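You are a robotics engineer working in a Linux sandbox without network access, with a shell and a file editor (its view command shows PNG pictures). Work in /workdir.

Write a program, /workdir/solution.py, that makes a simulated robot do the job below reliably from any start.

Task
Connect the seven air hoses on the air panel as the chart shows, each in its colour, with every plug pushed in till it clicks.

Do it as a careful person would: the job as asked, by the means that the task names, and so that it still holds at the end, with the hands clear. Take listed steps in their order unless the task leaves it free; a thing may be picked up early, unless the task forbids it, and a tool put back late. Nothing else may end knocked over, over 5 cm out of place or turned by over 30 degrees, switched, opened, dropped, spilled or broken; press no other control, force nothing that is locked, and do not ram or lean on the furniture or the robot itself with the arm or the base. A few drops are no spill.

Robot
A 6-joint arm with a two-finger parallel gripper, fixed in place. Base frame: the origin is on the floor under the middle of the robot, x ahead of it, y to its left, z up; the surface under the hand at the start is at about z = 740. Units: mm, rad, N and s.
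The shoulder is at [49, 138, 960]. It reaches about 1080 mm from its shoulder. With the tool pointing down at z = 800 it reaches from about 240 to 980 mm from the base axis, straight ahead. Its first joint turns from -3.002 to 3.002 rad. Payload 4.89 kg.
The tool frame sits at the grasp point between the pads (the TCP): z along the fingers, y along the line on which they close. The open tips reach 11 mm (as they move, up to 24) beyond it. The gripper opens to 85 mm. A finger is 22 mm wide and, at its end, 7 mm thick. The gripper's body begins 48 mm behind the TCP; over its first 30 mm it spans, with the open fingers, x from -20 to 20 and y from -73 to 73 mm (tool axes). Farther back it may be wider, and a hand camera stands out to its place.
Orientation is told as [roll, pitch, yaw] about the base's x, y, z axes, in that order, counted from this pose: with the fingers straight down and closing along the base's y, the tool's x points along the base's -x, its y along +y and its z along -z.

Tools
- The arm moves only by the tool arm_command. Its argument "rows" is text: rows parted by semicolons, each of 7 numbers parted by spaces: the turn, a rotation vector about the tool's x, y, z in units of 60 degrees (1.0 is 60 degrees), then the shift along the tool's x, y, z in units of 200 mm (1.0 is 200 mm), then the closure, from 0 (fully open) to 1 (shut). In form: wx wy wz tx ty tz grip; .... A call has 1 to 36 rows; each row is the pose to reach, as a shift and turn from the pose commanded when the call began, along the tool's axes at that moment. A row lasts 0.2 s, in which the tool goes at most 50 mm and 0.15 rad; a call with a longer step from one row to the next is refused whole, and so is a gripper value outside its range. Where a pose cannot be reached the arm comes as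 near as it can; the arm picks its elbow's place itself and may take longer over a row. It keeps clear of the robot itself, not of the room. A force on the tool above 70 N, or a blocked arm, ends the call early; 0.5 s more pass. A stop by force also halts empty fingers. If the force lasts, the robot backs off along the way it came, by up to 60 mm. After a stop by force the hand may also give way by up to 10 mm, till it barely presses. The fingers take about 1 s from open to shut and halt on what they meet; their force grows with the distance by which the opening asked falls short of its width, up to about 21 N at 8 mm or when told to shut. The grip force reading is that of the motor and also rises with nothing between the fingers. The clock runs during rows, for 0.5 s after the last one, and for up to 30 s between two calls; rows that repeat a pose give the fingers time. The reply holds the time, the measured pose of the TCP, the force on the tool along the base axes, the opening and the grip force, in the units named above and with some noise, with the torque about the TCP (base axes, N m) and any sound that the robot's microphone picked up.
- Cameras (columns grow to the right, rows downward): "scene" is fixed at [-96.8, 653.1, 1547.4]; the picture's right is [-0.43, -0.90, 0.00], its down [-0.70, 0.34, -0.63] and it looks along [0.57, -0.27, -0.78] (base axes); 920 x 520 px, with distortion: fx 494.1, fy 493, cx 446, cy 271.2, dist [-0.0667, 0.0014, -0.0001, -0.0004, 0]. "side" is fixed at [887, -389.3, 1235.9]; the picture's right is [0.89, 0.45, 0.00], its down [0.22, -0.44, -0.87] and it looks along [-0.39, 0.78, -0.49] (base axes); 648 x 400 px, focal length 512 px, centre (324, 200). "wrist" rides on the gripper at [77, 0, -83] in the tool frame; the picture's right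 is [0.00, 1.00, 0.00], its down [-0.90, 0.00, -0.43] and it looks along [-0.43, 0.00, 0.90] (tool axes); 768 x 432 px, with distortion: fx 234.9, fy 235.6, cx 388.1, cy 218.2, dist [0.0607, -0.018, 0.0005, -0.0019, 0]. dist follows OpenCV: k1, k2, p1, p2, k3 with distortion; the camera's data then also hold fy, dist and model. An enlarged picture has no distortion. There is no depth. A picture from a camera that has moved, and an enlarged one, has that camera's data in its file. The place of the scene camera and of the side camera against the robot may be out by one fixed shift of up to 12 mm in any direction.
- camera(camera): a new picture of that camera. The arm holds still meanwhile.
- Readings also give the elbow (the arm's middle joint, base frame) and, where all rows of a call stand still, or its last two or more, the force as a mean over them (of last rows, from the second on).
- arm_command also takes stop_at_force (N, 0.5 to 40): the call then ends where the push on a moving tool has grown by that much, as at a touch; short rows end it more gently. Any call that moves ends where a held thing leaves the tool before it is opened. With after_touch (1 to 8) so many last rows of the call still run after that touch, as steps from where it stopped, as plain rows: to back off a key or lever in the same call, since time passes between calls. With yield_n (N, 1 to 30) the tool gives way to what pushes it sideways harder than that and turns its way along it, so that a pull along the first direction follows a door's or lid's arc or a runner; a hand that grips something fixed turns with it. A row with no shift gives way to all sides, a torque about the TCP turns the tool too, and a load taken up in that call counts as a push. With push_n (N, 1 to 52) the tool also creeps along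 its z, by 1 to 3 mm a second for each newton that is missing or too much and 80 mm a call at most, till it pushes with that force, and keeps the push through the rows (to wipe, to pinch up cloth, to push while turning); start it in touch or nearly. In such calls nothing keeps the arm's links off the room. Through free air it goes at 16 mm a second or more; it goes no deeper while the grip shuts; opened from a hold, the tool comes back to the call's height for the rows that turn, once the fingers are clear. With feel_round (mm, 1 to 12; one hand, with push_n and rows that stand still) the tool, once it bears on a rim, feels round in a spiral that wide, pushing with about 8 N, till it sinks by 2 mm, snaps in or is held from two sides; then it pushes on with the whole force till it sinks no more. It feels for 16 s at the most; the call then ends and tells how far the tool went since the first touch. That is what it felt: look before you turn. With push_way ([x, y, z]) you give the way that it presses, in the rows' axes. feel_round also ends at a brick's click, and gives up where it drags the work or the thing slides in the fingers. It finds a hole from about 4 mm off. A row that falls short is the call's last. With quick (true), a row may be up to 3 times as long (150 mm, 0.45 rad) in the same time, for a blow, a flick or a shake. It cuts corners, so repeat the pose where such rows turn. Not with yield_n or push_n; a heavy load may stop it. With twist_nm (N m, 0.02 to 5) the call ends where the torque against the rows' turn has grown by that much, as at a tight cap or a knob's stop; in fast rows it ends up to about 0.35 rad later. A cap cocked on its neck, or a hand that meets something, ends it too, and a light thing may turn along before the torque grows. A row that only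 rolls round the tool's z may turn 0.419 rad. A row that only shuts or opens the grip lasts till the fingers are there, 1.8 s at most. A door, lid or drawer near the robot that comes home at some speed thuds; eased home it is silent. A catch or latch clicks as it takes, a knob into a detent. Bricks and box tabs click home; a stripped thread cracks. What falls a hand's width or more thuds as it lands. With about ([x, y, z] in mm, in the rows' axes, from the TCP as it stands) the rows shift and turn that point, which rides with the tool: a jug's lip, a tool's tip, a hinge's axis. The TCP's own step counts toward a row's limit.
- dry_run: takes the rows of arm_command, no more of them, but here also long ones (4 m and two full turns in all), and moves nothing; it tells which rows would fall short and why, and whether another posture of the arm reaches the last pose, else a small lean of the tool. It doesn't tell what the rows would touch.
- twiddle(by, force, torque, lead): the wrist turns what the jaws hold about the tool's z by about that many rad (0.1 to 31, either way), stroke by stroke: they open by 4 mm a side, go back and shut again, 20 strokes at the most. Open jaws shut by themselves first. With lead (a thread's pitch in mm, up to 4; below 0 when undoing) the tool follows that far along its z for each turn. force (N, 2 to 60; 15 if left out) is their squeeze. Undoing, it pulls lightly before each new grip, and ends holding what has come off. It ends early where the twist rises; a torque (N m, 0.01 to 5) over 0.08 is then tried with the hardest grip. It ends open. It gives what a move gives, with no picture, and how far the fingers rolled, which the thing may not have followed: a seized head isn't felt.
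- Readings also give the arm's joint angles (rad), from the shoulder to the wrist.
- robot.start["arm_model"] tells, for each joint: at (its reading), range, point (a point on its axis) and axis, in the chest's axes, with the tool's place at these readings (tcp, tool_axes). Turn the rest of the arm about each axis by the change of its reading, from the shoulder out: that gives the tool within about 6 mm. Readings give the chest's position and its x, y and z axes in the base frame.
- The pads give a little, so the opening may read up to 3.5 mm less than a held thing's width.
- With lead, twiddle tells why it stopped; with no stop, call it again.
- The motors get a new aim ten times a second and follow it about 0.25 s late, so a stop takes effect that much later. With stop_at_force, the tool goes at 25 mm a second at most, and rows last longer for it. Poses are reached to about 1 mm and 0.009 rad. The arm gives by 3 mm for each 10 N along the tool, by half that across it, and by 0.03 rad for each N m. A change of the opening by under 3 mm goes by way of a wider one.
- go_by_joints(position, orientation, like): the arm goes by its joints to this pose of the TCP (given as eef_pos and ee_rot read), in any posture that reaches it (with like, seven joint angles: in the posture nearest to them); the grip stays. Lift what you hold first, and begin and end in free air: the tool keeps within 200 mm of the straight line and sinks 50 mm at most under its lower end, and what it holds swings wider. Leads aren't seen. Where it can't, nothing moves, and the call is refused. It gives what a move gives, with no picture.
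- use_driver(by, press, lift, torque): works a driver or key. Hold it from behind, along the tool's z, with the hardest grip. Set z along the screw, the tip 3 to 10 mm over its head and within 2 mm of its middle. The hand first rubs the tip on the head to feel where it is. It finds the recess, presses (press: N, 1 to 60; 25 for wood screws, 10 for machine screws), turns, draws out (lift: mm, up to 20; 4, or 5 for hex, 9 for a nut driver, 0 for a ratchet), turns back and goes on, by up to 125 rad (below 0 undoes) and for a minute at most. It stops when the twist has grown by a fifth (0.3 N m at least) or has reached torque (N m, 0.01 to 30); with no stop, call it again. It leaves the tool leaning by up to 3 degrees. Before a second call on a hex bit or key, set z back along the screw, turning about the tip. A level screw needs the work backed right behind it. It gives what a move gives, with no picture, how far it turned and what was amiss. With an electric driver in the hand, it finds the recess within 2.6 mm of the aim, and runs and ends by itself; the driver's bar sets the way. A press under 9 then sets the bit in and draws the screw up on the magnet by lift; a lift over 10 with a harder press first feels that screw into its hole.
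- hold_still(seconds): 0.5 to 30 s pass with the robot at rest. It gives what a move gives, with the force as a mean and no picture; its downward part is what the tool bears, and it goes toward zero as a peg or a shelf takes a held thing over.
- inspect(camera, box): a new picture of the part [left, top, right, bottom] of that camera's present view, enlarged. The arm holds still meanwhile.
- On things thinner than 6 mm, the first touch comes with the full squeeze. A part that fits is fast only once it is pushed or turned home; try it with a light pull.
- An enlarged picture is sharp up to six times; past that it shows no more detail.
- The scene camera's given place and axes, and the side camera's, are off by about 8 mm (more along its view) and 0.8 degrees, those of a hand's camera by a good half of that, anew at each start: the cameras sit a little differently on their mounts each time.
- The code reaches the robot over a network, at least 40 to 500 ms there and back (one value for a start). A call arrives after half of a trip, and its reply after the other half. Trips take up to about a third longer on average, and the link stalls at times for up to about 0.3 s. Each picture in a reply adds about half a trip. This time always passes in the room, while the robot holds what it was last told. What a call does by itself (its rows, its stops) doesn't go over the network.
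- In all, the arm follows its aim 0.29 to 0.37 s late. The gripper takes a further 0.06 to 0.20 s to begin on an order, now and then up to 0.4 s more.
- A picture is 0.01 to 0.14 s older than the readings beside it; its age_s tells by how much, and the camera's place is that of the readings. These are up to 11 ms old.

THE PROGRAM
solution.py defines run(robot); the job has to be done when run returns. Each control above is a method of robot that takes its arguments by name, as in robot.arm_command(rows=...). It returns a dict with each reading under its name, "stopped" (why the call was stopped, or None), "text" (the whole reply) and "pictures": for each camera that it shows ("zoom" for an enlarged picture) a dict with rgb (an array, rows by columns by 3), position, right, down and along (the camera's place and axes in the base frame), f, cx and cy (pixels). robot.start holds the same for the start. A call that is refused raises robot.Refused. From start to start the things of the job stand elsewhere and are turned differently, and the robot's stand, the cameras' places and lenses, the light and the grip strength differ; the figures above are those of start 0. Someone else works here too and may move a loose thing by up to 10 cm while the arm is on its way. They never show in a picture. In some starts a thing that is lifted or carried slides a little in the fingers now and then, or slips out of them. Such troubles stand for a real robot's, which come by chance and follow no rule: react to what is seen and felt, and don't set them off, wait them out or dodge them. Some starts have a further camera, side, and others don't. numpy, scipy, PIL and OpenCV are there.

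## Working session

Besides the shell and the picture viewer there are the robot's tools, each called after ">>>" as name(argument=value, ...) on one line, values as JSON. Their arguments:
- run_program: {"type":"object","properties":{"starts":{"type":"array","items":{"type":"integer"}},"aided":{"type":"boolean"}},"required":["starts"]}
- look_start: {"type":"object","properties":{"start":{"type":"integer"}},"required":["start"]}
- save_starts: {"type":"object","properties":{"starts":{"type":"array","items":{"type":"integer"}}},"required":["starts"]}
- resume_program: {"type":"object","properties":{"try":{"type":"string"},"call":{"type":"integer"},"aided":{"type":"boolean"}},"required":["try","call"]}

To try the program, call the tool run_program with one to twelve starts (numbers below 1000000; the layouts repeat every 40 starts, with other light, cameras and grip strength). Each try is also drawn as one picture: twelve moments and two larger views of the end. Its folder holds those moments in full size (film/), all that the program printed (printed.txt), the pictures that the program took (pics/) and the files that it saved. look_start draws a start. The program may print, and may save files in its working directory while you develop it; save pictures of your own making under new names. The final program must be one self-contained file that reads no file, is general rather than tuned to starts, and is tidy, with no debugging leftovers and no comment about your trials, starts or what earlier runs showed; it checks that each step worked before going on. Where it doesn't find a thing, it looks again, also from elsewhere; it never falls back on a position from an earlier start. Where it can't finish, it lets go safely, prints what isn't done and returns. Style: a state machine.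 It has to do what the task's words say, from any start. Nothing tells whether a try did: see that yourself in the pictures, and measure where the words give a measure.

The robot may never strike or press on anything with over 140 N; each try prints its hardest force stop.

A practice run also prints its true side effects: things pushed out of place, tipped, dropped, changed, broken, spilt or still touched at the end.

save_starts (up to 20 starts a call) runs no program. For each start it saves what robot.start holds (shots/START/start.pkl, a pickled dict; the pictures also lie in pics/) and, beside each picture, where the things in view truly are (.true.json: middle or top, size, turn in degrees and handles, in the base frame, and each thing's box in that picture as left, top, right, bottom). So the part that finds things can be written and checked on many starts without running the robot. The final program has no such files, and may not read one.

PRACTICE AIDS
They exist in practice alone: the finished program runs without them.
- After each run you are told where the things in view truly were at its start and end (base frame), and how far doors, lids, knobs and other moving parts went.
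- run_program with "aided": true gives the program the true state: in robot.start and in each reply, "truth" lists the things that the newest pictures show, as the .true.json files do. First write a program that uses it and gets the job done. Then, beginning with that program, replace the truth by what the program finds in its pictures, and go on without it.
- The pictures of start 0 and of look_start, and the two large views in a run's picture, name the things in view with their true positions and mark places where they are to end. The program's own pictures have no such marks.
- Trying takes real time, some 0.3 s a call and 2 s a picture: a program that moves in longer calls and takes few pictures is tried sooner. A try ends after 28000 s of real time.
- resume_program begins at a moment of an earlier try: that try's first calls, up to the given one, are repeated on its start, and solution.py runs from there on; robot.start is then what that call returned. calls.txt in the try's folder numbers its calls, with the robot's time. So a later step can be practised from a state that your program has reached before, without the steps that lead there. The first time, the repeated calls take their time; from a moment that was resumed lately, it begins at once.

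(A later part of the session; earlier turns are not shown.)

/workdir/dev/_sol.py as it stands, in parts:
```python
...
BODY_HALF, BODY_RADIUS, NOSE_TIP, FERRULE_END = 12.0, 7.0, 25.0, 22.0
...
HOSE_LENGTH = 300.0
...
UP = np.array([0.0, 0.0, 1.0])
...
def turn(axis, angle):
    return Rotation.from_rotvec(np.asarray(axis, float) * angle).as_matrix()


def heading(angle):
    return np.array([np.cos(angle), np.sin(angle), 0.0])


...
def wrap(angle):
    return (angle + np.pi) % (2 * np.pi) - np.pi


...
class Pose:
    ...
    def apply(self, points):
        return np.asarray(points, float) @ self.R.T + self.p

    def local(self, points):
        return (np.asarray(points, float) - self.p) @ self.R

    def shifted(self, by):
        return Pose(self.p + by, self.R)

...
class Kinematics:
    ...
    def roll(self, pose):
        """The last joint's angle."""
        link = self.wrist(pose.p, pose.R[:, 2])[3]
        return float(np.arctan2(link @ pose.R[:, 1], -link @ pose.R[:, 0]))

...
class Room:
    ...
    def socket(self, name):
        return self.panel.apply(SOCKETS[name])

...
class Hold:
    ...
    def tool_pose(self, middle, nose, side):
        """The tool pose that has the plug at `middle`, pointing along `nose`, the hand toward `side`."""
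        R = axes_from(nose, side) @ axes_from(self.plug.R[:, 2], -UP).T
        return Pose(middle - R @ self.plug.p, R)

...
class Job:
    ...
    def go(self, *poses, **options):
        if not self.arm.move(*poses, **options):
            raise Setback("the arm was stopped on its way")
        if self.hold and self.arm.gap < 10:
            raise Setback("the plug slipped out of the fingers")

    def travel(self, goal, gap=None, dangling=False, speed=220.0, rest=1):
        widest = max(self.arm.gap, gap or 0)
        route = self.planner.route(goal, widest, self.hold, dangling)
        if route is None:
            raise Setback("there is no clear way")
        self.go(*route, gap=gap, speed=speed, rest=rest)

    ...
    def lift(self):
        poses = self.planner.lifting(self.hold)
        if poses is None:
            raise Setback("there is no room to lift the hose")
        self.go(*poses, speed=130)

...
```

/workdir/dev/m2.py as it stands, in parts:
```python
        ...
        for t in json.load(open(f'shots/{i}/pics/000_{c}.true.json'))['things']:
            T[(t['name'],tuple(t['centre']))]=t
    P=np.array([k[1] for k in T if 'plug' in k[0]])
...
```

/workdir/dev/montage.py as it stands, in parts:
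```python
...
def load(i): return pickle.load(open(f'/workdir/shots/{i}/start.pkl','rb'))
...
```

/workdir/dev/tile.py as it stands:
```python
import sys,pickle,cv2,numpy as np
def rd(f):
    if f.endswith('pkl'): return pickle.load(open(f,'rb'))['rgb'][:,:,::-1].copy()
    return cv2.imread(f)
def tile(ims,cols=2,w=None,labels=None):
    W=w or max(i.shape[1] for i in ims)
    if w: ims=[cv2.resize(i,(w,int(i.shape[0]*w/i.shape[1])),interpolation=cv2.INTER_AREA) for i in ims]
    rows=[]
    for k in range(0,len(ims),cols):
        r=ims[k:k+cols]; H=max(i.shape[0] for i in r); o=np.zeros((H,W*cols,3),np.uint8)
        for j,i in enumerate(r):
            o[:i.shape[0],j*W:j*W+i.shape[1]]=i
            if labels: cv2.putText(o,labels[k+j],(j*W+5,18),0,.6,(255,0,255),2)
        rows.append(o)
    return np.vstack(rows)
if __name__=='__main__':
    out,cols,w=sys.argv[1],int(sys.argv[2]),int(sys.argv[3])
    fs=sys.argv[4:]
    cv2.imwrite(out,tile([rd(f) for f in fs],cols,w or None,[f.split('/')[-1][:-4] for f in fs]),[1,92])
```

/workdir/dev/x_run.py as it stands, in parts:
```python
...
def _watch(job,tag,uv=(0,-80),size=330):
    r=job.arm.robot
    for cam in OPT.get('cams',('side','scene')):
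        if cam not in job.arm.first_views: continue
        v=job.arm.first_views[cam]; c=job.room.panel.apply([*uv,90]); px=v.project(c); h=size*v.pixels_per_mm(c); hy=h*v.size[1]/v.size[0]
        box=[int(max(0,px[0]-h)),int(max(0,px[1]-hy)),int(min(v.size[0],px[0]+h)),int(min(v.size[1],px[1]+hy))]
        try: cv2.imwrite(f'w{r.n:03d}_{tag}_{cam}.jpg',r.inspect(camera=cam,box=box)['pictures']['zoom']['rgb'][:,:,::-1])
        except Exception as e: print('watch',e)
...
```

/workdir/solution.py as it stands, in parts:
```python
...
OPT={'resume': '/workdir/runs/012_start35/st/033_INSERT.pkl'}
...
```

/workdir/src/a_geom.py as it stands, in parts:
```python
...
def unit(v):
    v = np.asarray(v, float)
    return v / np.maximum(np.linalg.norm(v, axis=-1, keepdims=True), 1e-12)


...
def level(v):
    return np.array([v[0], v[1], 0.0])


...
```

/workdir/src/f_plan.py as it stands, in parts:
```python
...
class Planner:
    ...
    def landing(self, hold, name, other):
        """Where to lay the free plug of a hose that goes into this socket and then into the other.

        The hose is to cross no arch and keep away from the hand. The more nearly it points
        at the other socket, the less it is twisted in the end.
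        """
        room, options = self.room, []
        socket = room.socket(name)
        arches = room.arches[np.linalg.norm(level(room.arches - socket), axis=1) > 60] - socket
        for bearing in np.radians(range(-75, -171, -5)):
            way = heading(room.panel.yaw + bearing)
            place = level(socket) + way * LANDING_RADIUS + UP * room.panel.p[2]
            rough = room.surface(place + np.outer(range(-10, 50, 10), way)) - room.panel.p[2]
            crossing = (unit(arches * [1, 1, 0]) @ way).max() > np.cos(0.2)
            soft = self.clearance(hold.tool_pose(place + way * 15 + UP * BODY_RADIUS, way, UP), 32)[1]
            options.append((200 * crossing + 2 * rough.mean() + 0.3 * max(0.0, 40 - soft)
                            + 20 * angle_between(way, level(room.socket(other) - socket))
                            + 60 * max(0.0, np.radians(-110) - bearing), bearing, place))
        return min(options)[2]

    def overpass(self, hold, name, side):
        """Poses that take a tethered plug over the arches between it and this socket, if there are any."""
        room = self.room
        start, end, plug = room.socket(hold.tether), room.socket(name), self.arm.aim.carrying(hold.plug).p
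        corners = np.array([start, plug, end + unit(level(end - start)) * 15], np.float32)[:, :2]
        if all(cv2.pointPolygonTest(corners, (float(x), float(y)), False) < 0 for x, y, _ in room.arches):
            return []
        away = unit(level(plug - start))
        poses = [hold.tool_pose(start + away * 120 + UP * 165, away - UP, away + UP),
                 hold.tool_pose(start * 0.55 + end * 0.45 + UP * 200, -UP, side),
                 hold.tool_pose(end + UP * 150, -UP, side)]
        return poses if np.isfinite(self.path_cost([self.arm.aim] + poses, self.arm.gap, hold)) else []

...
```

```bash
cd /workdir; cat dev/mk.py dev/hook.py dev/build.py dev/state.py dev/lg.py; cat /tmp/t1.py
```

```text
import sys; sys.path.insert(0,'/workdir/dev'); import mod
opt=eval('dict(%s)'%(sys.argv[1] if len(sys.argv)>1 else ''))
src=mod.source(); i=src.find('\ndef run(robot):')
s=(src[:i] if i>0 else src)+open('/workdir/dev/hook.py').read()+'\nOPT=%r\n'%opt+open('/workdir/dev/x_run.py').read()
for f in sys.argv[2:]: s+=open(f).read()
open('/workdir/solution.py','w').write(s); compile(s,'solution.py','exec')

# ---- dev only
import pickle as _pk, time as _t
class _Rec:
    def __init__(s,robot): s._r=robot; s.start=robot.start; s.Refused=robot.Refused; s.n=0; s.f=open('replies.pkl','wb'); _pk.dump(('start',{},s._slim(robot.start)),s.f); s.t0=_t.time()
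    def _slim(s,r):
        r=dict(r)
        if r.get('pictures'): r['pictures']={k:{**p,'rgb':cv2.imencode('.jpg',p['rgb'],[cv2.IMWRITE_JPEG_QUALITY,96,cv2.IMWRITE_JPEG_SAMPLING_FACTOR,cv2.IMWRITE_JPEG_SAMPLING_FACTOR_444])[1]} for k,p in r['pictures'].items()}
        return r
    def __getattr__(s,name):
        def call(**kw):
            r=getattr(s._r,name)(**kw); s.n+=1; _pk.dump((name,kw,s._slim(r)),s.f); s.f.flush(); return r
        return call
import sys; sys.path.insert(0,'/workdir/dev'); import mod
s=mod.source()
for f in sys.argv[1:]: s+=open(f).read()
open('/workdir/solution.py','w').write(s)
compile(s,'solution.py','exec')
import sys,pickle; sys.path.insert(0,'/workdir/dev')
from lib import *
import mod; S=mod.load()
class U(pickle.Unpickler):
    def persistent_load(s,i): return getattr(S,i[1]) if i[0]=='cls' else None if i[0]=='robot' else np.zeros(i[1],i[2]) if i[0]=='zeros' else S.State[i[1]]
def job(run,name): return U(open(glob.glob(f'/workdir/runs/{run}/st/{name}*.pkl')[0],'rb')).load()[0]
def pose(r): return S.Pose(np.array(r['eef_pos']),Rot.from_euler('xyz',r['ee_rot']).as_matrix()@S.TOOL_DOWN)
import sys,re
# condensed log: lg.py run [from_call] [to_call] [v]
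d=sys.argv[1]; lo=int(sys.argv[2]) if len(sys.argv)>2 else 0; hi=int(sys.argv[3]) if len(sys.argv)>3 else 10**9; verbose=len(sys.argv)>4
n=0; out=[]; pk=[]
def flush():
    global pk
    if pk: out.append('   pokes %d: '%len(pk)+' '.join(pk[:14])); pk=[]
last=None
for l in open(f'/workdir/runs/{d}/log.txt'):
    l=l.rstrip(); m=re.match(r'\[(\d+)\]',l)
    if m: n=int(m[1])
    if not lo<=n<=hi: continue
    if l.startswith('   press') and not verbose:
        v=re.findall(r'-?\d+\.?\d*',l); h=float(v[0])
        e='%s/%.0f%s'%(v[3],float(v[6]),'!' if 'True' in l else '')
        if last is None or h>last or not pk: pk.append(e)
        else: pk[-1]=e
        last=h; continue
    flush(); last=None
    if not verbose and re.match(r'\[.*(NEXT_HOSE|SIGHT|RELEASE|INSERT|RECOVER)',l): continue
    l=re.sub(r'real=\d+ ','',l); l=re.sub(r'held \[.*\] ','',l)
    if l.startswith('   located') and not verbose and out: out[-1]+=' >'+l[10:].replace("'",''); continue
    out.append(l[:170])
flush(); print('\n'.join(out[:int(__import__('os').environ.get('N',60))]))
from state import *
j=job('012_start28','139_CARRY'); room=j.room; room.plugged={}; joined=[]; room.rebuild([])
for n,l,c in j.links[::-1]:
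    p=j.planner.landing(j.hold,n,l); side=j.planner.lean(j.hold,n); room.plugged[n]=c; room.rebuild(joined); s2=j.planner.lean(j.hold,l)
    w=S.unit(S.level(p-room.socket(n))); j.hold.tether=n; j.arm.aim=j.hold.tool_pose(p+w*15+S.UP*37,w,S.UP)
    print(n,l,room.panel.local(p),'bearing %.0f lean %.0f %.0f'%tuple(np.degrees(S.azimuth(x@room.panel.R)) for x in (w,side,s2)),len(j.planner.overpass(j.hold,l,s2)))
    room.plugged[l]=c; joined.append((l,n)); room.rebuild(joined)
```

View /workdir/start0/pics/000_side.png

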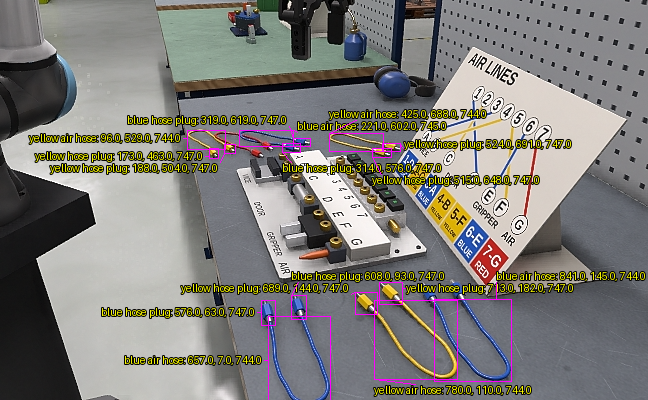

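```bash
cd /workdir; python3 - <<'E'
import re
p='src/a_geom.py'; s=open(p).read()
s=s.replace("    return np.array([v[0], v[1], 0.0])\n","    return np.asarray(v, float) * [1, 1, 0]\n")
open(p,'w').write(s)
p='src/f_plan.py'; s=open(p).read()
s=s.replace("unit(arches * [1, 1, 0])","unit(level(arches))")
open(p,'w').write(s)
E
dev/py /tmp/t1.py; cat dev/x_run.py; cat dev/calls.py dev/lib.py | head -80
```

```text
import io as _io, os as _os, traceback as _tb
class _P(_pk.Pickler):
    def persistent_id(s,o):
        if isinstance(o,type) and globals().get(o.__name__) is o and o.__module__==Pose.__module__: return ('cls',o.__name__)
        if isinstance(o,_Rec): return ('robot',)
        if isinstance(o,np.ndarray) and o.size>100000: return ('zeros',o.shape,o.dtype.str)
        if isinstance(o,State): return ('state',o.name)
class _U(_pk.Unpickler):
    def persistent_load(s,i): return globals()[i[1]] if i[0]=='cls' else s.robot if i[0]=='robot' else np.zeros(i[1],i[2]) if i[0]=='zeros' else State[i[1]]
def _watch(job,tag,uv=(0,-80),size=330):
    r=job.arm.robot
    for cam in OPT.get('cams',('side','scene')):
        if cam not in job.arm.first_views: continue
        v=job.arm.first_views[cam]; c=job.room.panel.apply([*uv,90]); px=v.project(c); h=size*v.pixels_per_mm(c); hy=h*v.size[1]/v.size[0]
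        box=[int(max(0,px[0]-h)),int(max(0,px[1]-hy)),int(min(v.size[0],px[0]+h)),int(min(v.size[1],px[1]+hy))]
        try: cv2.imwrite(f'w{r.n:03d}_{tag}_{cam}.jpg',r.inspect(camera=cam,box=box)['pictures']['zoom']['rgb'][:,:,::-1])
        except Exception as e: print('watch',e)
def _pl(job,plug): return '(%.1f %.1f %.1f) yaw %.0f pitch %.0f'%(*job.room.panel.local(plug.p),np.degrees(wrap(azimuth(plug.R[:,2])-job.room.panel.yaw)),-np.degrees(np.arcsin(plug.R[2,2])))
def run(robot):
    import sys
    out=sys.stdout; sys.stdout=open('log.txt','w',buffering=1)
    np.set_printoptions(suppress=True,precision=2,linewidth=160)
    robot=_Rec(robot)
    if OPT.get('resume'):
        u=_U(open(OPT['resume'],'rb')); u.robot=robot; job,state,robot.n=u.load()
        for k,v in Job(type('R',(),{'start':_pk.load(open('/workdir/shots/0/start.pkl','rb'))})).__dict__.items(): job.__dict__.setdefault(k,v)
    else: job,state=Job(robot),State.FIND_PANEL
    _os.makedirs('st',exist_ok=True)
    for name in ('locate_plug',):
        def wrapped(*a,_f=globals()[name]):
            s=_f(*a); print('   located',s and (_pl(job,s.plug),round(s.match,2))); return s
        globals()[name]=wrapped
    steps=0; trouble=0
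    try:
        if 'exp' in globals(): exp(job); state=State.DONE
        while state is not State.DONE:
            print(f'[{robot.n}] t={job.arm.reply["clock"]:.0f} real={_t.time()-robot.t0:.0f} {state.name} {job.number}-{job.letter}',
                  _pl(job,job.seen.plug)+' m%.2f'%job.seen.match if state is State.GRASP else ('held %s slant %.0f gap %.1f'%(job.hold.plug.p,np.degrees(np.arccos(job.hold.plug.R[2,2])),job.arm.gap) if job.hold else ''))
            if state.name in OPT.get('watch',()) and job.room: _watch(job,state.name)
            for v in list(job.arm.first_views.values())+([job.seen.view] if job.seen else []): v.cache.clear()
            if state.name in ('NEXT_HOSE','SIGHT','CARRY','INSERT','RECOVER','MOVE_HOSE','FINISH','CHECK','SEARCH'):
                with open(f'st/{robot.n:03d}_{state.name}.pkl','wb') as f: _P(f).dump((job,state,robot.n))
            if state.name in ('CARRY','INSERT') and OPT.get('inhand'): job.arm.picture(job.arm.pose.apply(job.hold.plug.p),32)
            if state is State.NEXT_HOSE and len(job.joined)>=OPT.get('hoses',99): break
            steps+=1
            if steps>OPT.get('steps',999): break
            state=job.step(state)
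            trouble+=state is State.RECOVER
            if trouble>OPT.get('trouble',3) or _t.time()-robot.t0>OPT.get('real',1500):
                print('dev stop'); OPT['steps']=0
    except Exception: print(_tb.format_exc()); print(_tb.format_exc()[-400:],file=out)
    sys.stdout=out
    print('joined',job.joined,'clock',job.arm.reply['clock'],'real %.0f'%(_t.time()-robot.t0))
import sys; sys.path.insert(0,'/workdir/dev')
from lib import *
R=replies(sys.argv[1])
for i in range(int(sys.argv[2]),min(len(R),int(sys.argv[3])+1)):
    n,kw,r=R[i]
    if n=='arm_command':
        extra=[l for l in r['text'].splitlines() if l.startswith(('heard','out of','stopped'))]
        print(i,'t%.0f'%r['clock'],'n%d'%len(kw['rows'].split(';')),np.round(r['eef_pos']),np.round(r.get('mean force',r['wrist_force']),1),r['finger_gap'],r['stopped'] or '',' '.join(extra)[:80])
    else: print(i,n)
import pickle,cv2,numpy as np,sys,json,glob
sys.path.insert(0,'/workdir/dev')
from scipy.optimize import least_squares
from scipy.spatial.transform import Rotation as Rot
from tile import tile
np.set_printoptions(suppress=True,precision=2,linewidth=160)
def L(f): return pickle.load(open(f,'rb'))
def cam(p,e=None):
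    Rc=np.array([p['right'],p['down'],p['along']]).T; pos=np.array(p['position'])
    if e is not None: pos=pos+Rc@e[:3]; Rc=Rc@Rot.from_rotvec(e[3:6]/100).as_matrix()
    return pos,Rc
def proj(p,X,e=None):
    pos,Rc=cam(p,e); d=(X-pos)@Rc; x=d[...,0]/d[...,2];y=d[...,1]/d[...,2]
    k=p.get('dist',[0]*5); r=x*x+y*y; g=1+k[0]*r+k[1]*r*r
    return np.stack([p['f']*(x*g+2*k[2]*x*y+k[3]*(r+2*x*x))+p['cx'],p.get('fy',p['f'])*(y*g+k[2]*(r+2*y*y)+2*k[3]*x*y)+p['cy']],-1)
def plane(p,o,ax,ay,xs,ys,e=None):
    gx,gy=np.meshgrid(xs,ys); uv=proj(p,o+gx[...,None]*ax+gy[...,None]*ay,e).astype(np.float32)
    return cv2.remap(np.ascontiguousarray(p['rgb'][:,:,::-1]),uv[...,0],uv[...,1],cv2.INTER_LINEAR)
def grid(im,xs,ys,step=20):
    for v in range(-1000,1000,step):
        if min(xs)<=v<=max(xs):
            i=int(np.argmin(abs(xs-v))); ov=im.copy(); cv2.line(ov,(i,0),(i,len(ys)),(0,255,0),1); im=cv2.addWeighted(ov,.35,im,.65,0); cv2.putText(im,str(v),(i-8,12),0,.35,(0,0,255),1)
        if min(ys)<=v<=max(ys):
            i=int(np.argmin(abs(ys-v))); ov=im.copy(); cv2.line(ov,(0,i),(len(xs),i),(0,255,0),1); im=cv2.addWeighted(ov,.35,im,.65,0); cv2.putText(im,str(v),(0,i+4),0,.35,(0,0,255),1)
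    return im
def replies(run):
    f=open(f'/workdir/runs/{run}/replies.pkl','rb'); out=[]
    while True:
        try: n,kw,r=pickle.load(f)
        except Exception: return out
        for p in (r.get('pictures') or {}).values(): p['rgb']=cv2.imdecode(p['rgb'],1)
        out.append((n,kw,r))
def pics(run): return [(i,list(r['pictures'].values())[0]) for i,(n,kw,r) in enumerate(replies(run)) if n in('inspect','camera')]Traceback (most recent call last):
  File "/tmp/t1.py", line 6, in <module>
    print(n,l,room.panel.local(p),'bearing %.0f lean %.0f %.0f'%tuple(np.degrees(S.azimuth(x@room.panel.R)) for x in (w,side,s2)),len(j.planner.overpass(j.hold,l,s2)))
                                                                                                                                      ~~~~~~~~~~~~~~~~~~^^^^^^^^^^^^^
  File "/workdir/dev/_sol.py", line 1011, in overpass
    if all(cv2.pointPolygonTest(corners, (float(x), float(y)), False) < 0 for x, y, _ in room.arches):
       ~~~^^^^^^^^^^^^^^^^^^^^^^^^^^^^^^^^^^^^^^^^^^^^^^^^^^^^^^^^^^^^^^^^^^^^^^^^^^^^^^^^^^^^^^^^^^^
  File "/workdir/dev/_sol.py", line 1011, in <genexpr>
    if all(cv2.pointPolygonTest(corners, (float(x), float(y)), False) < 0 for x, y, _ in room.arches):
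           ~~~~~~~~~~~~~~~~~~~~^^^^^^^^^^^^^^^^^^^^^^^^^^^^^^^^^^^^^^
cv2.error: OpenCV(4.12.0) /io/opencv/modules/imgproc/src/geometry.cpp:105: error: (-215:Assertion failed) total >= 0 && (depth == CV_32S || depth == CV_32F) in function 'pointPolygonTest'
```

```bash
cd /workdir; python3 - <<'E'
p='src/f_plan.py'; s=open(p).read()
s=s.replace("""        corners = np.array([start, plug, end + unit(level(end - start)) * 15], np.float32)[:, :2]
        if all(cv2.pointPolygonTest(corners, (float(x), float(y)), False) < 0 for x, y, _ in room.arches):
            return []
""","""        corners = np.array([start, plug, end + unit(level(end - start)) * 15])
        sides = np.cross(np.roll(corners, -1, 0) - corners, room.arches[:, None] - corners)[..., 2]
        if not np.any((sides > 0).all(1) | (sides < 0).all(1)):
            return []
""")
open(p,'w').write(s)
E
dev/py /tmp/t1.py
```

```text
7 G [ 160.23 -217.33    0.  ] bearing -75 lean 170 -90 0
6 E [ 107.07 -221.58    0.  ] bearing -80 lean 170 -90 0
5 F [  73.07 -221.58    0.  ] bearing -80 lean 170 -90 3
4 B [ -76.95 -211.43    0.  ] bearing -110 lean 170 -90 0
3 A [ -92.23 -217.33    0.  ] bearing -105 lean 170 -90 3
2 C [ -48.39 -224.14    0.  ] bearing -85 lean 170 -90 0
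1 D [-261.1 -159.1    0. ] bearing -135 lean 170 -90 3
```

```bash
cd /workdir; python3 - <<'E'
p='src/f_plan.py'; s=open(p).read()
s=s.replace("""        arches = room.arches[np.linalg.norm(level(room.arches - socket), axis=1) > 60] - socket
""","""        arches = cKDTree(room.arches[:, :2])
""")
s=s.replace("""            crossing = (unit(level(arches)) @ way).max() > np.cos(0.2)
""","""            spare = arches.query(np.linspace(socket, place, 40)[5:, :2])[0].min()
""")
s=s.replace("200 * crossing + ","8 * max(0.0, 30 - spare) + ")
open(p,'w').write(s)
E
dev/py /tmp/t1.py
```

```text
7 G [ 160.23 -217.33    0.  ] bearing -75 lean 170 -90 0
6 E [ 107.07 -221.58    0.  ] bearing -80 lean 170 -90 0
5 F [  73.07 -221.58    0.  ] bearing -80 lean 170 -90 3
4 B [ -76.95 -211.43    0.  ] bearing -110 lean 170 -90 0
3 A [-237.92  -95.09    0.  ] bearing -155 lean 170 -90 0
2 C [-279.43  -76.95    0.  ] bearing -160 lean 170 -90 3
1 D [-274.36 -144.63    0.  ] bearing -140 lean 170 -90 3
```

```bash
cd /workdir; python3 dev/mk.py "hoses=7,watch=('NEXT_HOSE','RECOVER','SIGHT'),cams=('side','scene'),inhand=0,trouble=4,real=1500"
```

```text
(no output)
```

>>> run_program(starts=[0,35])

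```text
start 0: the program ran to its end; ended at 180 s after 113 calls; force stops 0; side effects: none; picture: runs/014_start0/film.png
truly, at the start (base frame, mm): blue air hose middle [221.0, 602.0, 745.0]; blue hose plug middle [314.0, 576.0, 747.0], turned -99.0 degrees; blue hose plug middle [319.0, 619.0, 747.0], turned 160.0 degrees; yellow air hose middle [780.0, 110.0, 744.0]; yellow hose plug middle [689.0, 144.0, 747.0], turned 125.0 degrees; yellow hose plug middle [713.0, 182.0, 747.0], turned 129.0 degrees; blue air hose middle [657.0, 7.0, 744.0]; blue hose plug middle [576.0, 63.0, 747.0], turned 137.0 degrees; blue hose plug middle [608.0, 93.0, 747.0], turned 134.0 degrees; yellow air hose middle [96.0, 529.0, 744.0]; yellow hose plug middle [173.0, 463.0, 747.0], turned 165.0 degrees; yellow hose plug middle [188.0, 504.0, 747.0], turned 140.0 degrees; yellow air hose middle [425.0, 688.0, 744.0]; yellow hose plug middle [515.0, 648.0, 747.0], turned 177.0 degrees; yellow hose plug middle [524.0, 691.0, 747.0], turned 162.0 degrees; blue air hose middle [841.0, 145.0, 744.0]
truly, at the end (base frame, mm): blue air hose middle [224.0, 556.0, 744.0]; blue hose plug middle [322.0, 546.0, 747.0], turned -161.0 degrees; blue hose plug middle [314.0, 609.0, 747.0], turned -151.0 degrees; yellow air hose middle [780.0, 110.0, 744.0]; yellow hose plug middle [689.0, 144.0, 747.0], turned 125.0 degrees; yellow hose plug middle [713.0, 182.0, 747.0], turned 129.0 degrees; blue air hose middle [657.0, 7.0, 744.0]; blue hose plug middle [576.0, 63.0, 747.0], turned 137.0 degrees; blue hose plug middle [608.0, 93.0, 747.0], turned 134.0 degrees; yellow air hose middle [96.0, 529.0, 744.0]; yellow hose plug middle [173.0, 463.0, 747.0], turned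 170.0 degrees; yellow hose plug middle [188.0, 504.0, 747.0], turned 125.0 degrees; yellow air hose middle [425.0, 688.0, 744.0]; yellow hose plug middle [515.0, 648.0, 747.0], turned 177.0 degrees; yellow hose plug middle [524.0, 691.0, 747.0], turned 162.0 degrees; blue air hose middle [841.0, 145.0, 744.0]
joined [] clock 179.1 real 182

start 35: the program ran to its end; ended at 203 s after 110 calls; force stops 0; side effects: none; picture: runs/014_start35/film.png
truly, at the start (base frame, mm): blue air hose middle [532.0, 609.0, 744.0]; blue hose plug middle [572.0, 519.0, 747.0], turned 131.0 degrees; blue hose plug middle [607.0, 545.0, 747.0], turned 126.0 degrees; yellow air hose middle [1012.0, 48.0, 744.0]; yellow hose plug middle [922.0, 86.0, 747.0], turned 150.0 degrees; yellow hose plug middle [948.0, 122.0, 747.0], turned 140.0 degrees; blue air hose middle [943.0, -34.0, 744.0]; blue hose plug middle [855.0, 8.0, 747.0], turned 145.0 degrees; blue hose plug middle [882.0, 43.0, 747.0], turned 142.0 degrees; yellow air hose middle [388.0, 490.0, 744.0]; yellow hose plug middle [423.0, 398.0, 747.0], turned 132.0 degrees; yellow hose plug middle [459.0, 422.0, 747.0], turned 117.0 degrees; yellow air hose middle [671.0, 725.0, 744.0]; yellow hose plug middle [722.0, 641.0, 747.0], turned 143.0 degrees; yellow hose plug middle [754.0, 671.0, 747.0], turned 127.0 degrees; blue air hose middle [1065.0, 103.0, 744.0]
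truly, at the end (base frame, mm): blue air hose middle [532.0, 609.0, 744.0]; blue hose plug middle [572.0, 519.0, 747.0], turned 131.0 degrees; blue hose plug middle [607.0, 545.0, 747.0], turned 126.0 degrees; yellow air hose middle [1012.0, 48.0, 744.0]; yellow hose plug middle [922.0, 86.0, 747.0], turned 150.0 degrees; yellow hose plug middle [948.0, 122.0, 747.0], turned 140.0 degrees; blue air hose middle [943.0, -34.0, 744.0]; blue hose plug middle [855.0, 8.0, 747.0], turned 145.0 degrees; blue hose plug middle [882.0, 43.0, 747.0], turned 142.0 degrees; yellow air hose middle [388.0, 490.0, 744.0]; yellow hose plug middle [423.0, 398.0, 747.0], turned 132.0 degrees; yellow hose plug middle [459.0, 422.0, 747.0], turned 117.0 degrees; yellow air hose middle [671.0, 725.0, 744.0]; yellow hose plug middle [722.0, 641.0, 747.0], turned 143.0 degrees; yellow hose plug middle [754.0, 671.0, 747.0], turned 127.0 degrees; blue air hose middle [1065.0, 103.0, 744.0]
joined [] clock 201.7 real 177
```

```bash
cd /workdir; N=70 python3 dev/lg.py 014_start0; echo; N=70 python3 dev/lg.py 014_start35; ls runs/014_start0 runs/014_start35
```

```text
[0] t=0 FIND_PANEL None-None
[2] t=4 CALIBRATE None-None
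[14] t=22 READ_CHART None-None
[18] t=26 SEARCH 7-G
[24] t=33 GRASP 7-G (-273.9 -143.1 6.9) yaw 26 pitch 0 m0.90 > ((-274.3 -143.1 7.0) yaw 26 pitch -0, 0.85)
[31] t=45 CARRY 7-G slant 45 gap 16.1
   pokes 1: -12.3/9!
[50] t=85 GRASP 7-G (186.1 -156.1 17.0) yaw -90 pitch 0 m0.69
GRASP: the hand can't get at the plug
[54] t=90 SEARCH 7-G
[62] t=99 GRASP 7-G (186.1 -156.6 17.0) yaw -90 pitch 0 m0.60
GRASP: the hand can't get at the plug
[66] t=104 SEARCH 7-G
[76] t=120 GRASP 7-G (186.9 -157.5 16.9) yaw -96 pitch 0 m0.93
GRASP: the hand can't get at the plug
[80] t=124 SEARCH 7-G
[94] t=148 GRASP 7-G (178.5 -166.4 30.9) yaw -96 pitch -0 m0.59 > ((186.5 -157.8 17.0) yaw -97 pitch -0, 0.67)
GRASP: the hand can't get at the plug
[100] t=157 SEARCH 7-G
SEARCH: no red plug was found that the hand can take
dev stop

[0] t=0 FIND_PANEL None-None
[2] t=5 CALIBRATE None-None
[14] t=26 READ_CHART None-None
[18] t=30 SEARCH 7-G
[24] t=40 GRASP 7-G (-314.4 -162.9 7.0) yaw -11 pitch -0 m1.00 > ((-314.5 -162.7 7.0) yaw -11 pitch -0, 0.93)
[31] t=53 CARRY 7-G slant 45 gap 15.9
   pokes 1: -11.5/10!
[49] t=95 GRASP 7-G (138.7 -186.3 27.7) yaw -110 pitch 27 m0.94 > ((137.1 -176.9 18.9) yaw -102 pitch 8, 0.97)
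GRASP: the hand can't get at the plug
[55] t=104 SEARCH 7-G
SEARCH: no red plug was found that the hand can take
[68] t=126 SEARCH 7-G
SEARCH: no red plug was found that the hand can take
[80] t=148 SEARCH 7-G
[94] t=175 GRASP 7-G (138.5 -175.0 17.0) yaw -109 pitch 0 m0.84
GRASP: the hand can't get at the plug
[98] t=181 SEARCH 7-G
SEARCH: no red plug was found that the hand can take
dev stop
runs/014_start0:
calls.txt
film
film.png
log.txt
pics
printed.txt
replies.pkl
solution.py
st
w016_NEXT_HOSE_side.jpg
w017_NEXT_HOSE_scene.jpg
w020_SIGHT_side.jpg
w021_SIGHT_scene.jpg
w045_SIGHT_side.jpg
w046_SIGHT_scene.jpg
w050_RECOVER_side.jpg
w051_RECOVER_scene.jpg
w058_SIGHT_side.jpg
w059_SIGHT_scene.jpg
w062_RECOVER_side.jpg
w063_RECOVER_scene.jpg
w072_SIGHT_side.jpg
w073_SIGHT_scene.jpg
w076_RECOVER_side.jpg
w077_RECOVER_scene.jpg
w090_SIGHT_side.jpg
w091_SIGHT_scene.jpg
w096_RECOVER_side.jpg
w097_RECOVER_scene.jpg
w111_RECOVER_side.jpg
w112_RECOVER_scene.jpg

runs/014_start35:
calls.txt
film
film.png
log.txt
pics
printed.txt
replies.pkl
solution.py
st
w016_NEXT_HOSE_side.jpg
w017_NEXT_HOSE_scene.jpg
w020_SIGHT_side.jpg
w021_SIGHT_scene.jpg
w044_SIGHT_side.jpg
w045_SIGHT_scene.jpg
w051_RECOVER_side.jpg
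w052_RECOVER_scene.jpg
w066_RECOVER_side.jpg
w067_RECOVER_scene.jpg
w078_RECOVER_side.jpg
w079_RECOVER_scene.jpg
w090_SIGHT_side.jpg
w091_SIGHT_scene.jpg
w094_RECOVER_side.jpg
w095_RECOVER_scene.jpg
w108_RECOVER_side.jpg
w109_RECOVER_scene.jpg
```

```bash
cd /workdir; python3 dev/tile.py view/a.jpg 2 800 runs/014_start0/w045_SIGHT_side.jpg runs/014_start0/w046_SIGHT_scene.jpg runs/014_start35/w044_SIGHT_side.jpg runs/014_start35/w045_SIGHT_scene.jpg; ls runs/014_start0/pics | head -30
```

```text
000_scene.json
000_scene.png
000_side.json
000_side.png
000_wrist.json
000_wrist.png
002_wrist.json
002_wrist.png
005_zoom.json
005_zoom.png
007_zoom.json
007_zoom.png
010_zoom.json
010_zoom.png
012_zoom.json
012_zoom.png
015_zoom.json
015_zoom.png
017_zoom.json
017_zoom.png
020_zoom.json
020_zoom.png
021_zoom.json
021_zoom.png
022_zoom.json
022_zoom.png
024_zoom.json
024_zoom.png
025_zoom.json
025_zoom.png
```

View /workdir/view/a.jpg

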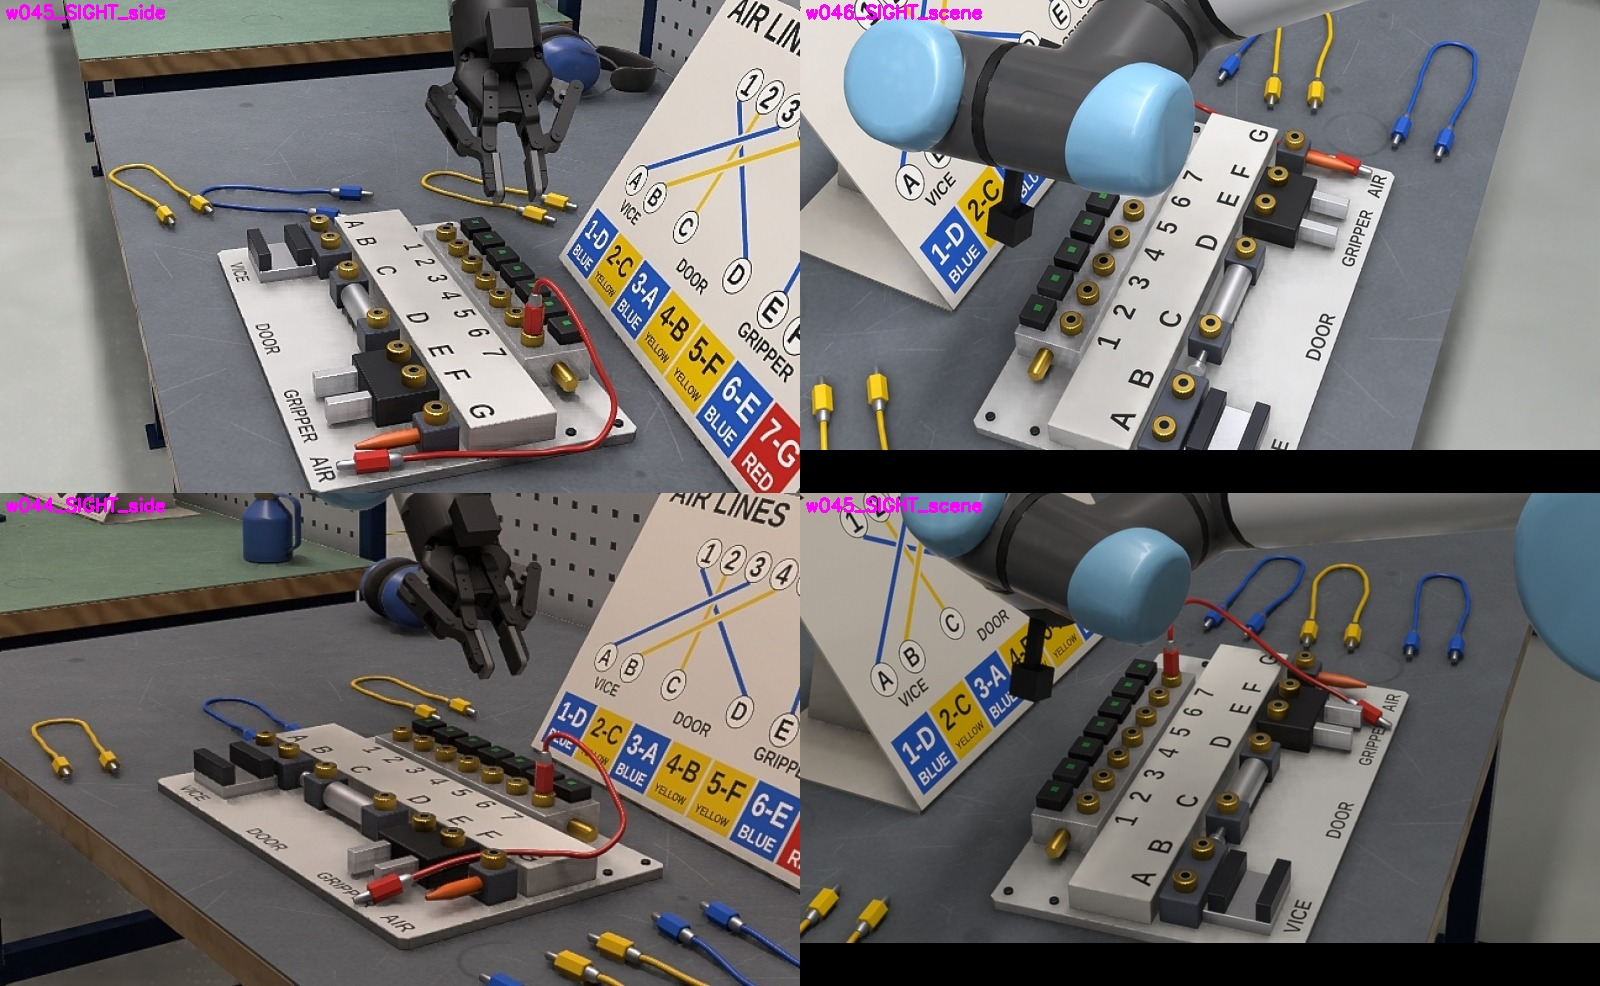

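```bash
cd /workdir; ls runs/014_start0/st | head; cat > /tmp/exp.py <<'E'

def exp(job):
    arm,room,hold=job.arm,job.room,job.hold; r=arm.robot
    def lay(landing,goal,tdir,tilt,bow=0):
        middle=goal.apply(hold.plug.p)
        def tilted(share):
            R=turn(np.cross(UP,tdir),tilt*share); return Pose(middle+R@(goal.p-middle),R@goal.R)
        first=tilted(1); down_=np.cos(tilt)
        tip=middle+tdir*55-UP*(HOSE_LENGTH+28-56*down_)
        off=landing-tip
        job.travel(first.shifted(off+UP*35),dangling=False,speed=150,rest=6)
        if k in (0,4): _watch(job,'hang%d'%k,size=420)
        across,down=-level(off),-UP*off[2]
        job.go(first.shifted(off),*[tilted(np.cos(a)**0.5 if a<1.57 else 0).shifted(off+across*np.sin(a)+down*(0.1*np.sin(a)+0.9*(1-np.cos(a)))+room.panel.R[:,1]*bow*np.sin(2*a)) for a in np.linspace(0,np.pi/2,7)[1:]],speed=100)
    job.lift()
    H=lambda d: heading(room.panel.yaw+np.radians(d))
    for k,(n,b,rad,lean,td,tilt,bow) in enumerate(OPT['cases']):
        landing=level(room.socket(n))+H(b)*rad+UP*room.panel.p[2]
        goal=hold.tool_pose(room.socket(n)+UP*(NOSE_TIP+25),-UP,H(lean))
        try: lay(landing,goal,H(td),np.radians(tilt),bow)
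        except Setback as e: print(k,e); continue
        job.go(goal.shifted(-UP*22),speed=55)
        _watch(job,'laid%d'%k)
        T=r.camera(camera='side').get('truth') or []
        print(k,(n,b,rad,lean,td,tilt,bow),'aim',room.panel.local(landing).round(),[(room.panel.local(t['middle']).round(),round(np.degrees(wrap(np.radians(t['turn'])-room.panel.yaw))) if 'turn' in t else None) for t in T if 'red' in str(t.get('name','')) and 'plug' in t['name']] or T[:1])
        job.go(goal,goal.shifted(UP*150+H(-90)*60),goal.shifted(UP*270+H(-90)*130),speed=150)
E
python3 dev/mk.py "cams=('side','scene'),resume='/workdir/runs/014_start0/st/031_CARRY.pkl',cases=[('7',-80,225,170,-80,50,0),('7',-90,250,170,-90,50,0),('6',-90,225,170,-90,50,0),('4',-100,225,170,-95,50,0),('3',170,210,-160,120,30,40),('2',180,210,-160,120,30,40),('1',180,210,-160,120,30,40),('1',-135,210,150,-120,40,0)]" /tmp/exp.py; python3 -c "
import json;print(json.load(open('/workdir/shots/0/pics/000_side.true.json')))" | cut -c1-600
```

```text
018_NEXT_HOSE.pkl
018_SEARCH.pkl
022_SIGHT.pkl
031_CARRY.pkl
035_INSERT.pkl
047_SIGHT.pkl
052_RECOVER.pkl
054_SEARCH.pkl
060_SIGHT.pkl
064_RECOVER.pkl
{'time_s': 0.0, 'things': [{'name': 'blue air hose', 'centre': [221.0, 602.0, 745.0], 'corners': [[296.0, 620.0, 747.0], [164.0, 617.0, 747.0], [162.0, 585.0, 747.0], [292.0, 578.0, 747.0]], 'top_z': 748.0, 'box': [239, 130, 293, 146]}, {'name': 'blue hose plug', 'centre': [314.0, 576.0, 747.0], 'size': [14.0, 16.0, 47.0], 'yaw': -99.0, 'tilt': 90, 'foot_top_z': [740.0, 754.0], 'box': [282, 143, 300, 152]}, {'name': 'blue hose plug', 'centre': [319.0, 619.0, 747.0], 'size': [14.0, 16.0, 47.0], 'yaw': 160.0, 'tilt': 90, 'foot_top_z': [740.0, 754.0], 'box': [293, 138, 310, 146]}, {'name': 'yello
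```

```bash
cd /workdir; python3 - <<'E'
s=open('/tmp/exp.py').read()
s=s.replace("t['middle']","t['centre']").replace("t['turn']","t['yaw']").replace("'turn' in t","'yaw' in t")
open('/tmp/exp.py','w').write(s)
E
python3 dev/mk.py "cams=('side','scene'),resume='/workdir/runs/014_start0/st/031_CARRY.pkl',cases=[('7',-80,225,170,-80,50,0),('7',-90,250,170,-90,50,0),('6',-90,225,170,-90,50,0),('4',-100,225,170,-95,50,0),('3',170,210,-160,120,30,40),('2',180,210,-160,120,30,40),('1',180,210,-160,120,30,40),('1',-135,210,150,-120,40,0)]" /tmp/exp.py
```

```text
(no output)
```

>>> resume_program(try="014_start0", call=31, aided=true)

```text
start 0: the program ran to its end; ended at 156 s after 55 calls; force stops 0; side effects: ap red hose6 a is still touched; picture: runs/015_start0/film.png
truly, at the start (base frame, mm): blue air hose middle [221.0, 602.0, 745.0]; blue hose plug middle [314.0, 576.0, 747.0], turned -99.0 degrees; blue hose plug middle [319.0, 619.0, 747.0], turned 160.0 degrees; yellow air hose middle [780.0, 110.0, 744.0]; yellow hose plug middle [689.0, 144.0, 747.0], turned 125.0 degrees; yellow hose plug middle [713.0, 182.0, 747.0], turned 129.0 degrees; blue air hose middle [657.0, 7.0, 744.0]; blue hose plug middle [576.0, 63.0, 747.0], turned 137.0 degrees; blue hose plug middle [608.0, 93.0, 747.0], turned 134.0 degrees; yellow air hose middle [96.0, 529.0, 744.0]; yellow hose plug middle [173.0, 463.0, 747.0], turned 165.0 degrees; yellow hose plug middle [188.0, 504.0, 747.0], turned 140.0 degrees; yellow air hose middle [425.0, 688.0, 744.0]; yellow hose plug middle [515.0, 648.0, 747.0], turned 177.0 degrees; yellow hose plug middle [524.0, 691.0, 747.0], turned 162.0 degrees; blue air hose middle [841.0, 145.0, 744.0]
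truly, at the end (base frame, mm): blue air hose middle [229.0, 576.0, 744.0]; blue hose plug middle [327.0, 567.0, 747.0], turned -169.0 degrees; blue hose plug middle [320.0, 615.0, 747.0], turned -167.0 degrees; yellow air hose middle [780.0, 110.0, 744.0]; yellow hose plug middle [689.0, 144.0, 747.0], turned 125.0 degrees; yellow hose plug middle [713.0, 182.0, 747.0], turned 129.0 degrees; blue air hose middle [657.0, 7.0, 744.0]; blue hose plug middle [576.0, 63.0, 747.0], turned 137.0 degrees; blue hose plug middle [608.0, 93.0, 747.0], turned 134.0 degrees; yellow air hose middle [96.0, 529.0, 744.0]; yellow hose plug middle [173.0, 463.0, 747.0], turned 169.0 degrees; yellow hose plug middle [188.0, 504.0, 747.0], turned 118.0 degrees; yellow air hose middle [425.0, 688.0, 744.0]; yellow hose plug middle [515.0, 648.0, 747.0], turned 177.0 degrees; yellow hose plug middle [524.0, 691.0, 747.0], turned 162.0 degrees; blue air hose middle [841.0, 145.0, 744.0]
joined [] clock 155.5 real 197
```

```bash
cd /workdir; cat runs/015_start0/log.txt | cut -c1-250; ls runs/015_start0/*.jpg
```

```text
0 ('7', -80, 225, 170, -80, 50, 0) aim [ 141. -222.    0.] [{'name': 'blue air hose', 'centre': [229.0, 576.0, 744.0], 'corners': [[298.0, 611.0, 747.0], [170.0, 580.0, 742.0], [175.0, 548.0, 743.0], [305.0, 564.0, 747.0]], 'top_z': 748.0}]
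1 ('7', -90, 250, 170, -90, 50, 0) aim [ 102. -250.    0.] [{'name': 'blue air hose', 'centre': [229.0, 576.0, 744.0], 'corners': [[298.0, 611.0, 747.0], [170.0, 580.0, 742.0], [175.0, 548.0, 743.0], [305.0, 564.0, 747.0]], 'top_z': 748.0}]
2 ('6', -90, 225, 170, -90, 50, 0) aim [  68. -225.    0.] [{'name': 'blue air hose', 'centre': [229.0, 576.0, 744.0], 'corners': [[298.0, 611.0, 747.0], [170.0, 580.0, 742.0], [175.0, 548.0, 743.0], [305.0, 564.0, 747.0]], 'top_z': 748.0}]
3 ('4', -100, 225, 170, -95, 50, 0) aim [ -39. -222.    0.] [{'name': 'blue air hose', 'centre': [229.0, 576.0, 744.0], 'corners': [[298.0, 611.0, 747.0], [170.0, 580.0, 742.0], [175.0, 548.0, 743.0], [305.0, 564.0, 747.0]], 'top_z': 748.0}]
4 ('3', 170, 210, -160, 120, 30, 40) aim [-241.   36.    0.] [{'name': 'blue air hose', 'centre': [229.0, 576.0, 744.0], 'corners': [[298.0, 611.0, 747.0], [170.0, 580.0, 742.0], [175.0, 548.0, 743.0], [305.0, 564.0, 747.0]], 'top_z': 748.0}]
5 ('2', 180, 210, -160, 120, 30, 40) aim [-278.    0.    0.] [{'name': 'blue air hose', 'centre': [229.0, 576.0, 744.0], 'corners': [[298.0, 611.0, 747.0], [170.0, 580.0, 742.0], [175.0, 548.0, 743.0], [305.0, 564.0, 747.0]], 'top_z': 748.0}]
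6 ('1', 180, 210, -160, 120, 30, 40) aim [-312.    0.    0.] [{'name': 'blue air hose', 'centre': [229.0, 576.0, 744.0], 'corners': [[298.0, 611.0, 747.0], [170.0, 580.0, 742.0], [175.0, 548.0, 743.0], [305.0, 564.0, 747.0]], 'top_z': 748.0}]
7 there is no clear way
runs/015_start0/w034_hang0_side.jpg
runs/015_start0/w035_hang0_scene.jpg
runs/015_start0/w038_laid0_side.jpg
runs/015_start0/w039_laid0_scene.jpg
runs/015_start0/w045_laid1_side.jpg
runs/015_start0/w046_laid1_scene.jpg
runs/015_start0/w052_laid2_side.jpg
runs/015_start0/w053_laid2_scene.jpg
runs/015_start0/w059_laid3_side.jpg
runs/015_start0/w060_laid3_scene.jpg
runs/015_start0/w064_hang4_side.jpg
runs/015_start0/w065_hang4_scene.jpg
runs/015_start0/w068_laid4_side.jpg
runs/015_start0/w069_laid4_scene.jpg
runs/015_start0/w075_laid5_side.jpg
runs/015_start0/w076_laid5_scene.jpg
runs/015_start0/w082_laid6_side.jpg
runs/015_start0/w083_laid6_scene.jpg
```

```bash
cd /workdir; cd runs/015_start0; python3 ../../dev/tile.py ../../view/a.jpg 3 620 w034_hang0_side.jpg w038_laid0_side.jpg w045_laid1_side.jpg w052_laid2_side.jpg w059_laid3_side.jpg w064_hang4_side.jpg w068_laid4_side.jpg w075_laid5_side.jpg w082_laid6_side.jpg
```

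```text
(no output)
```

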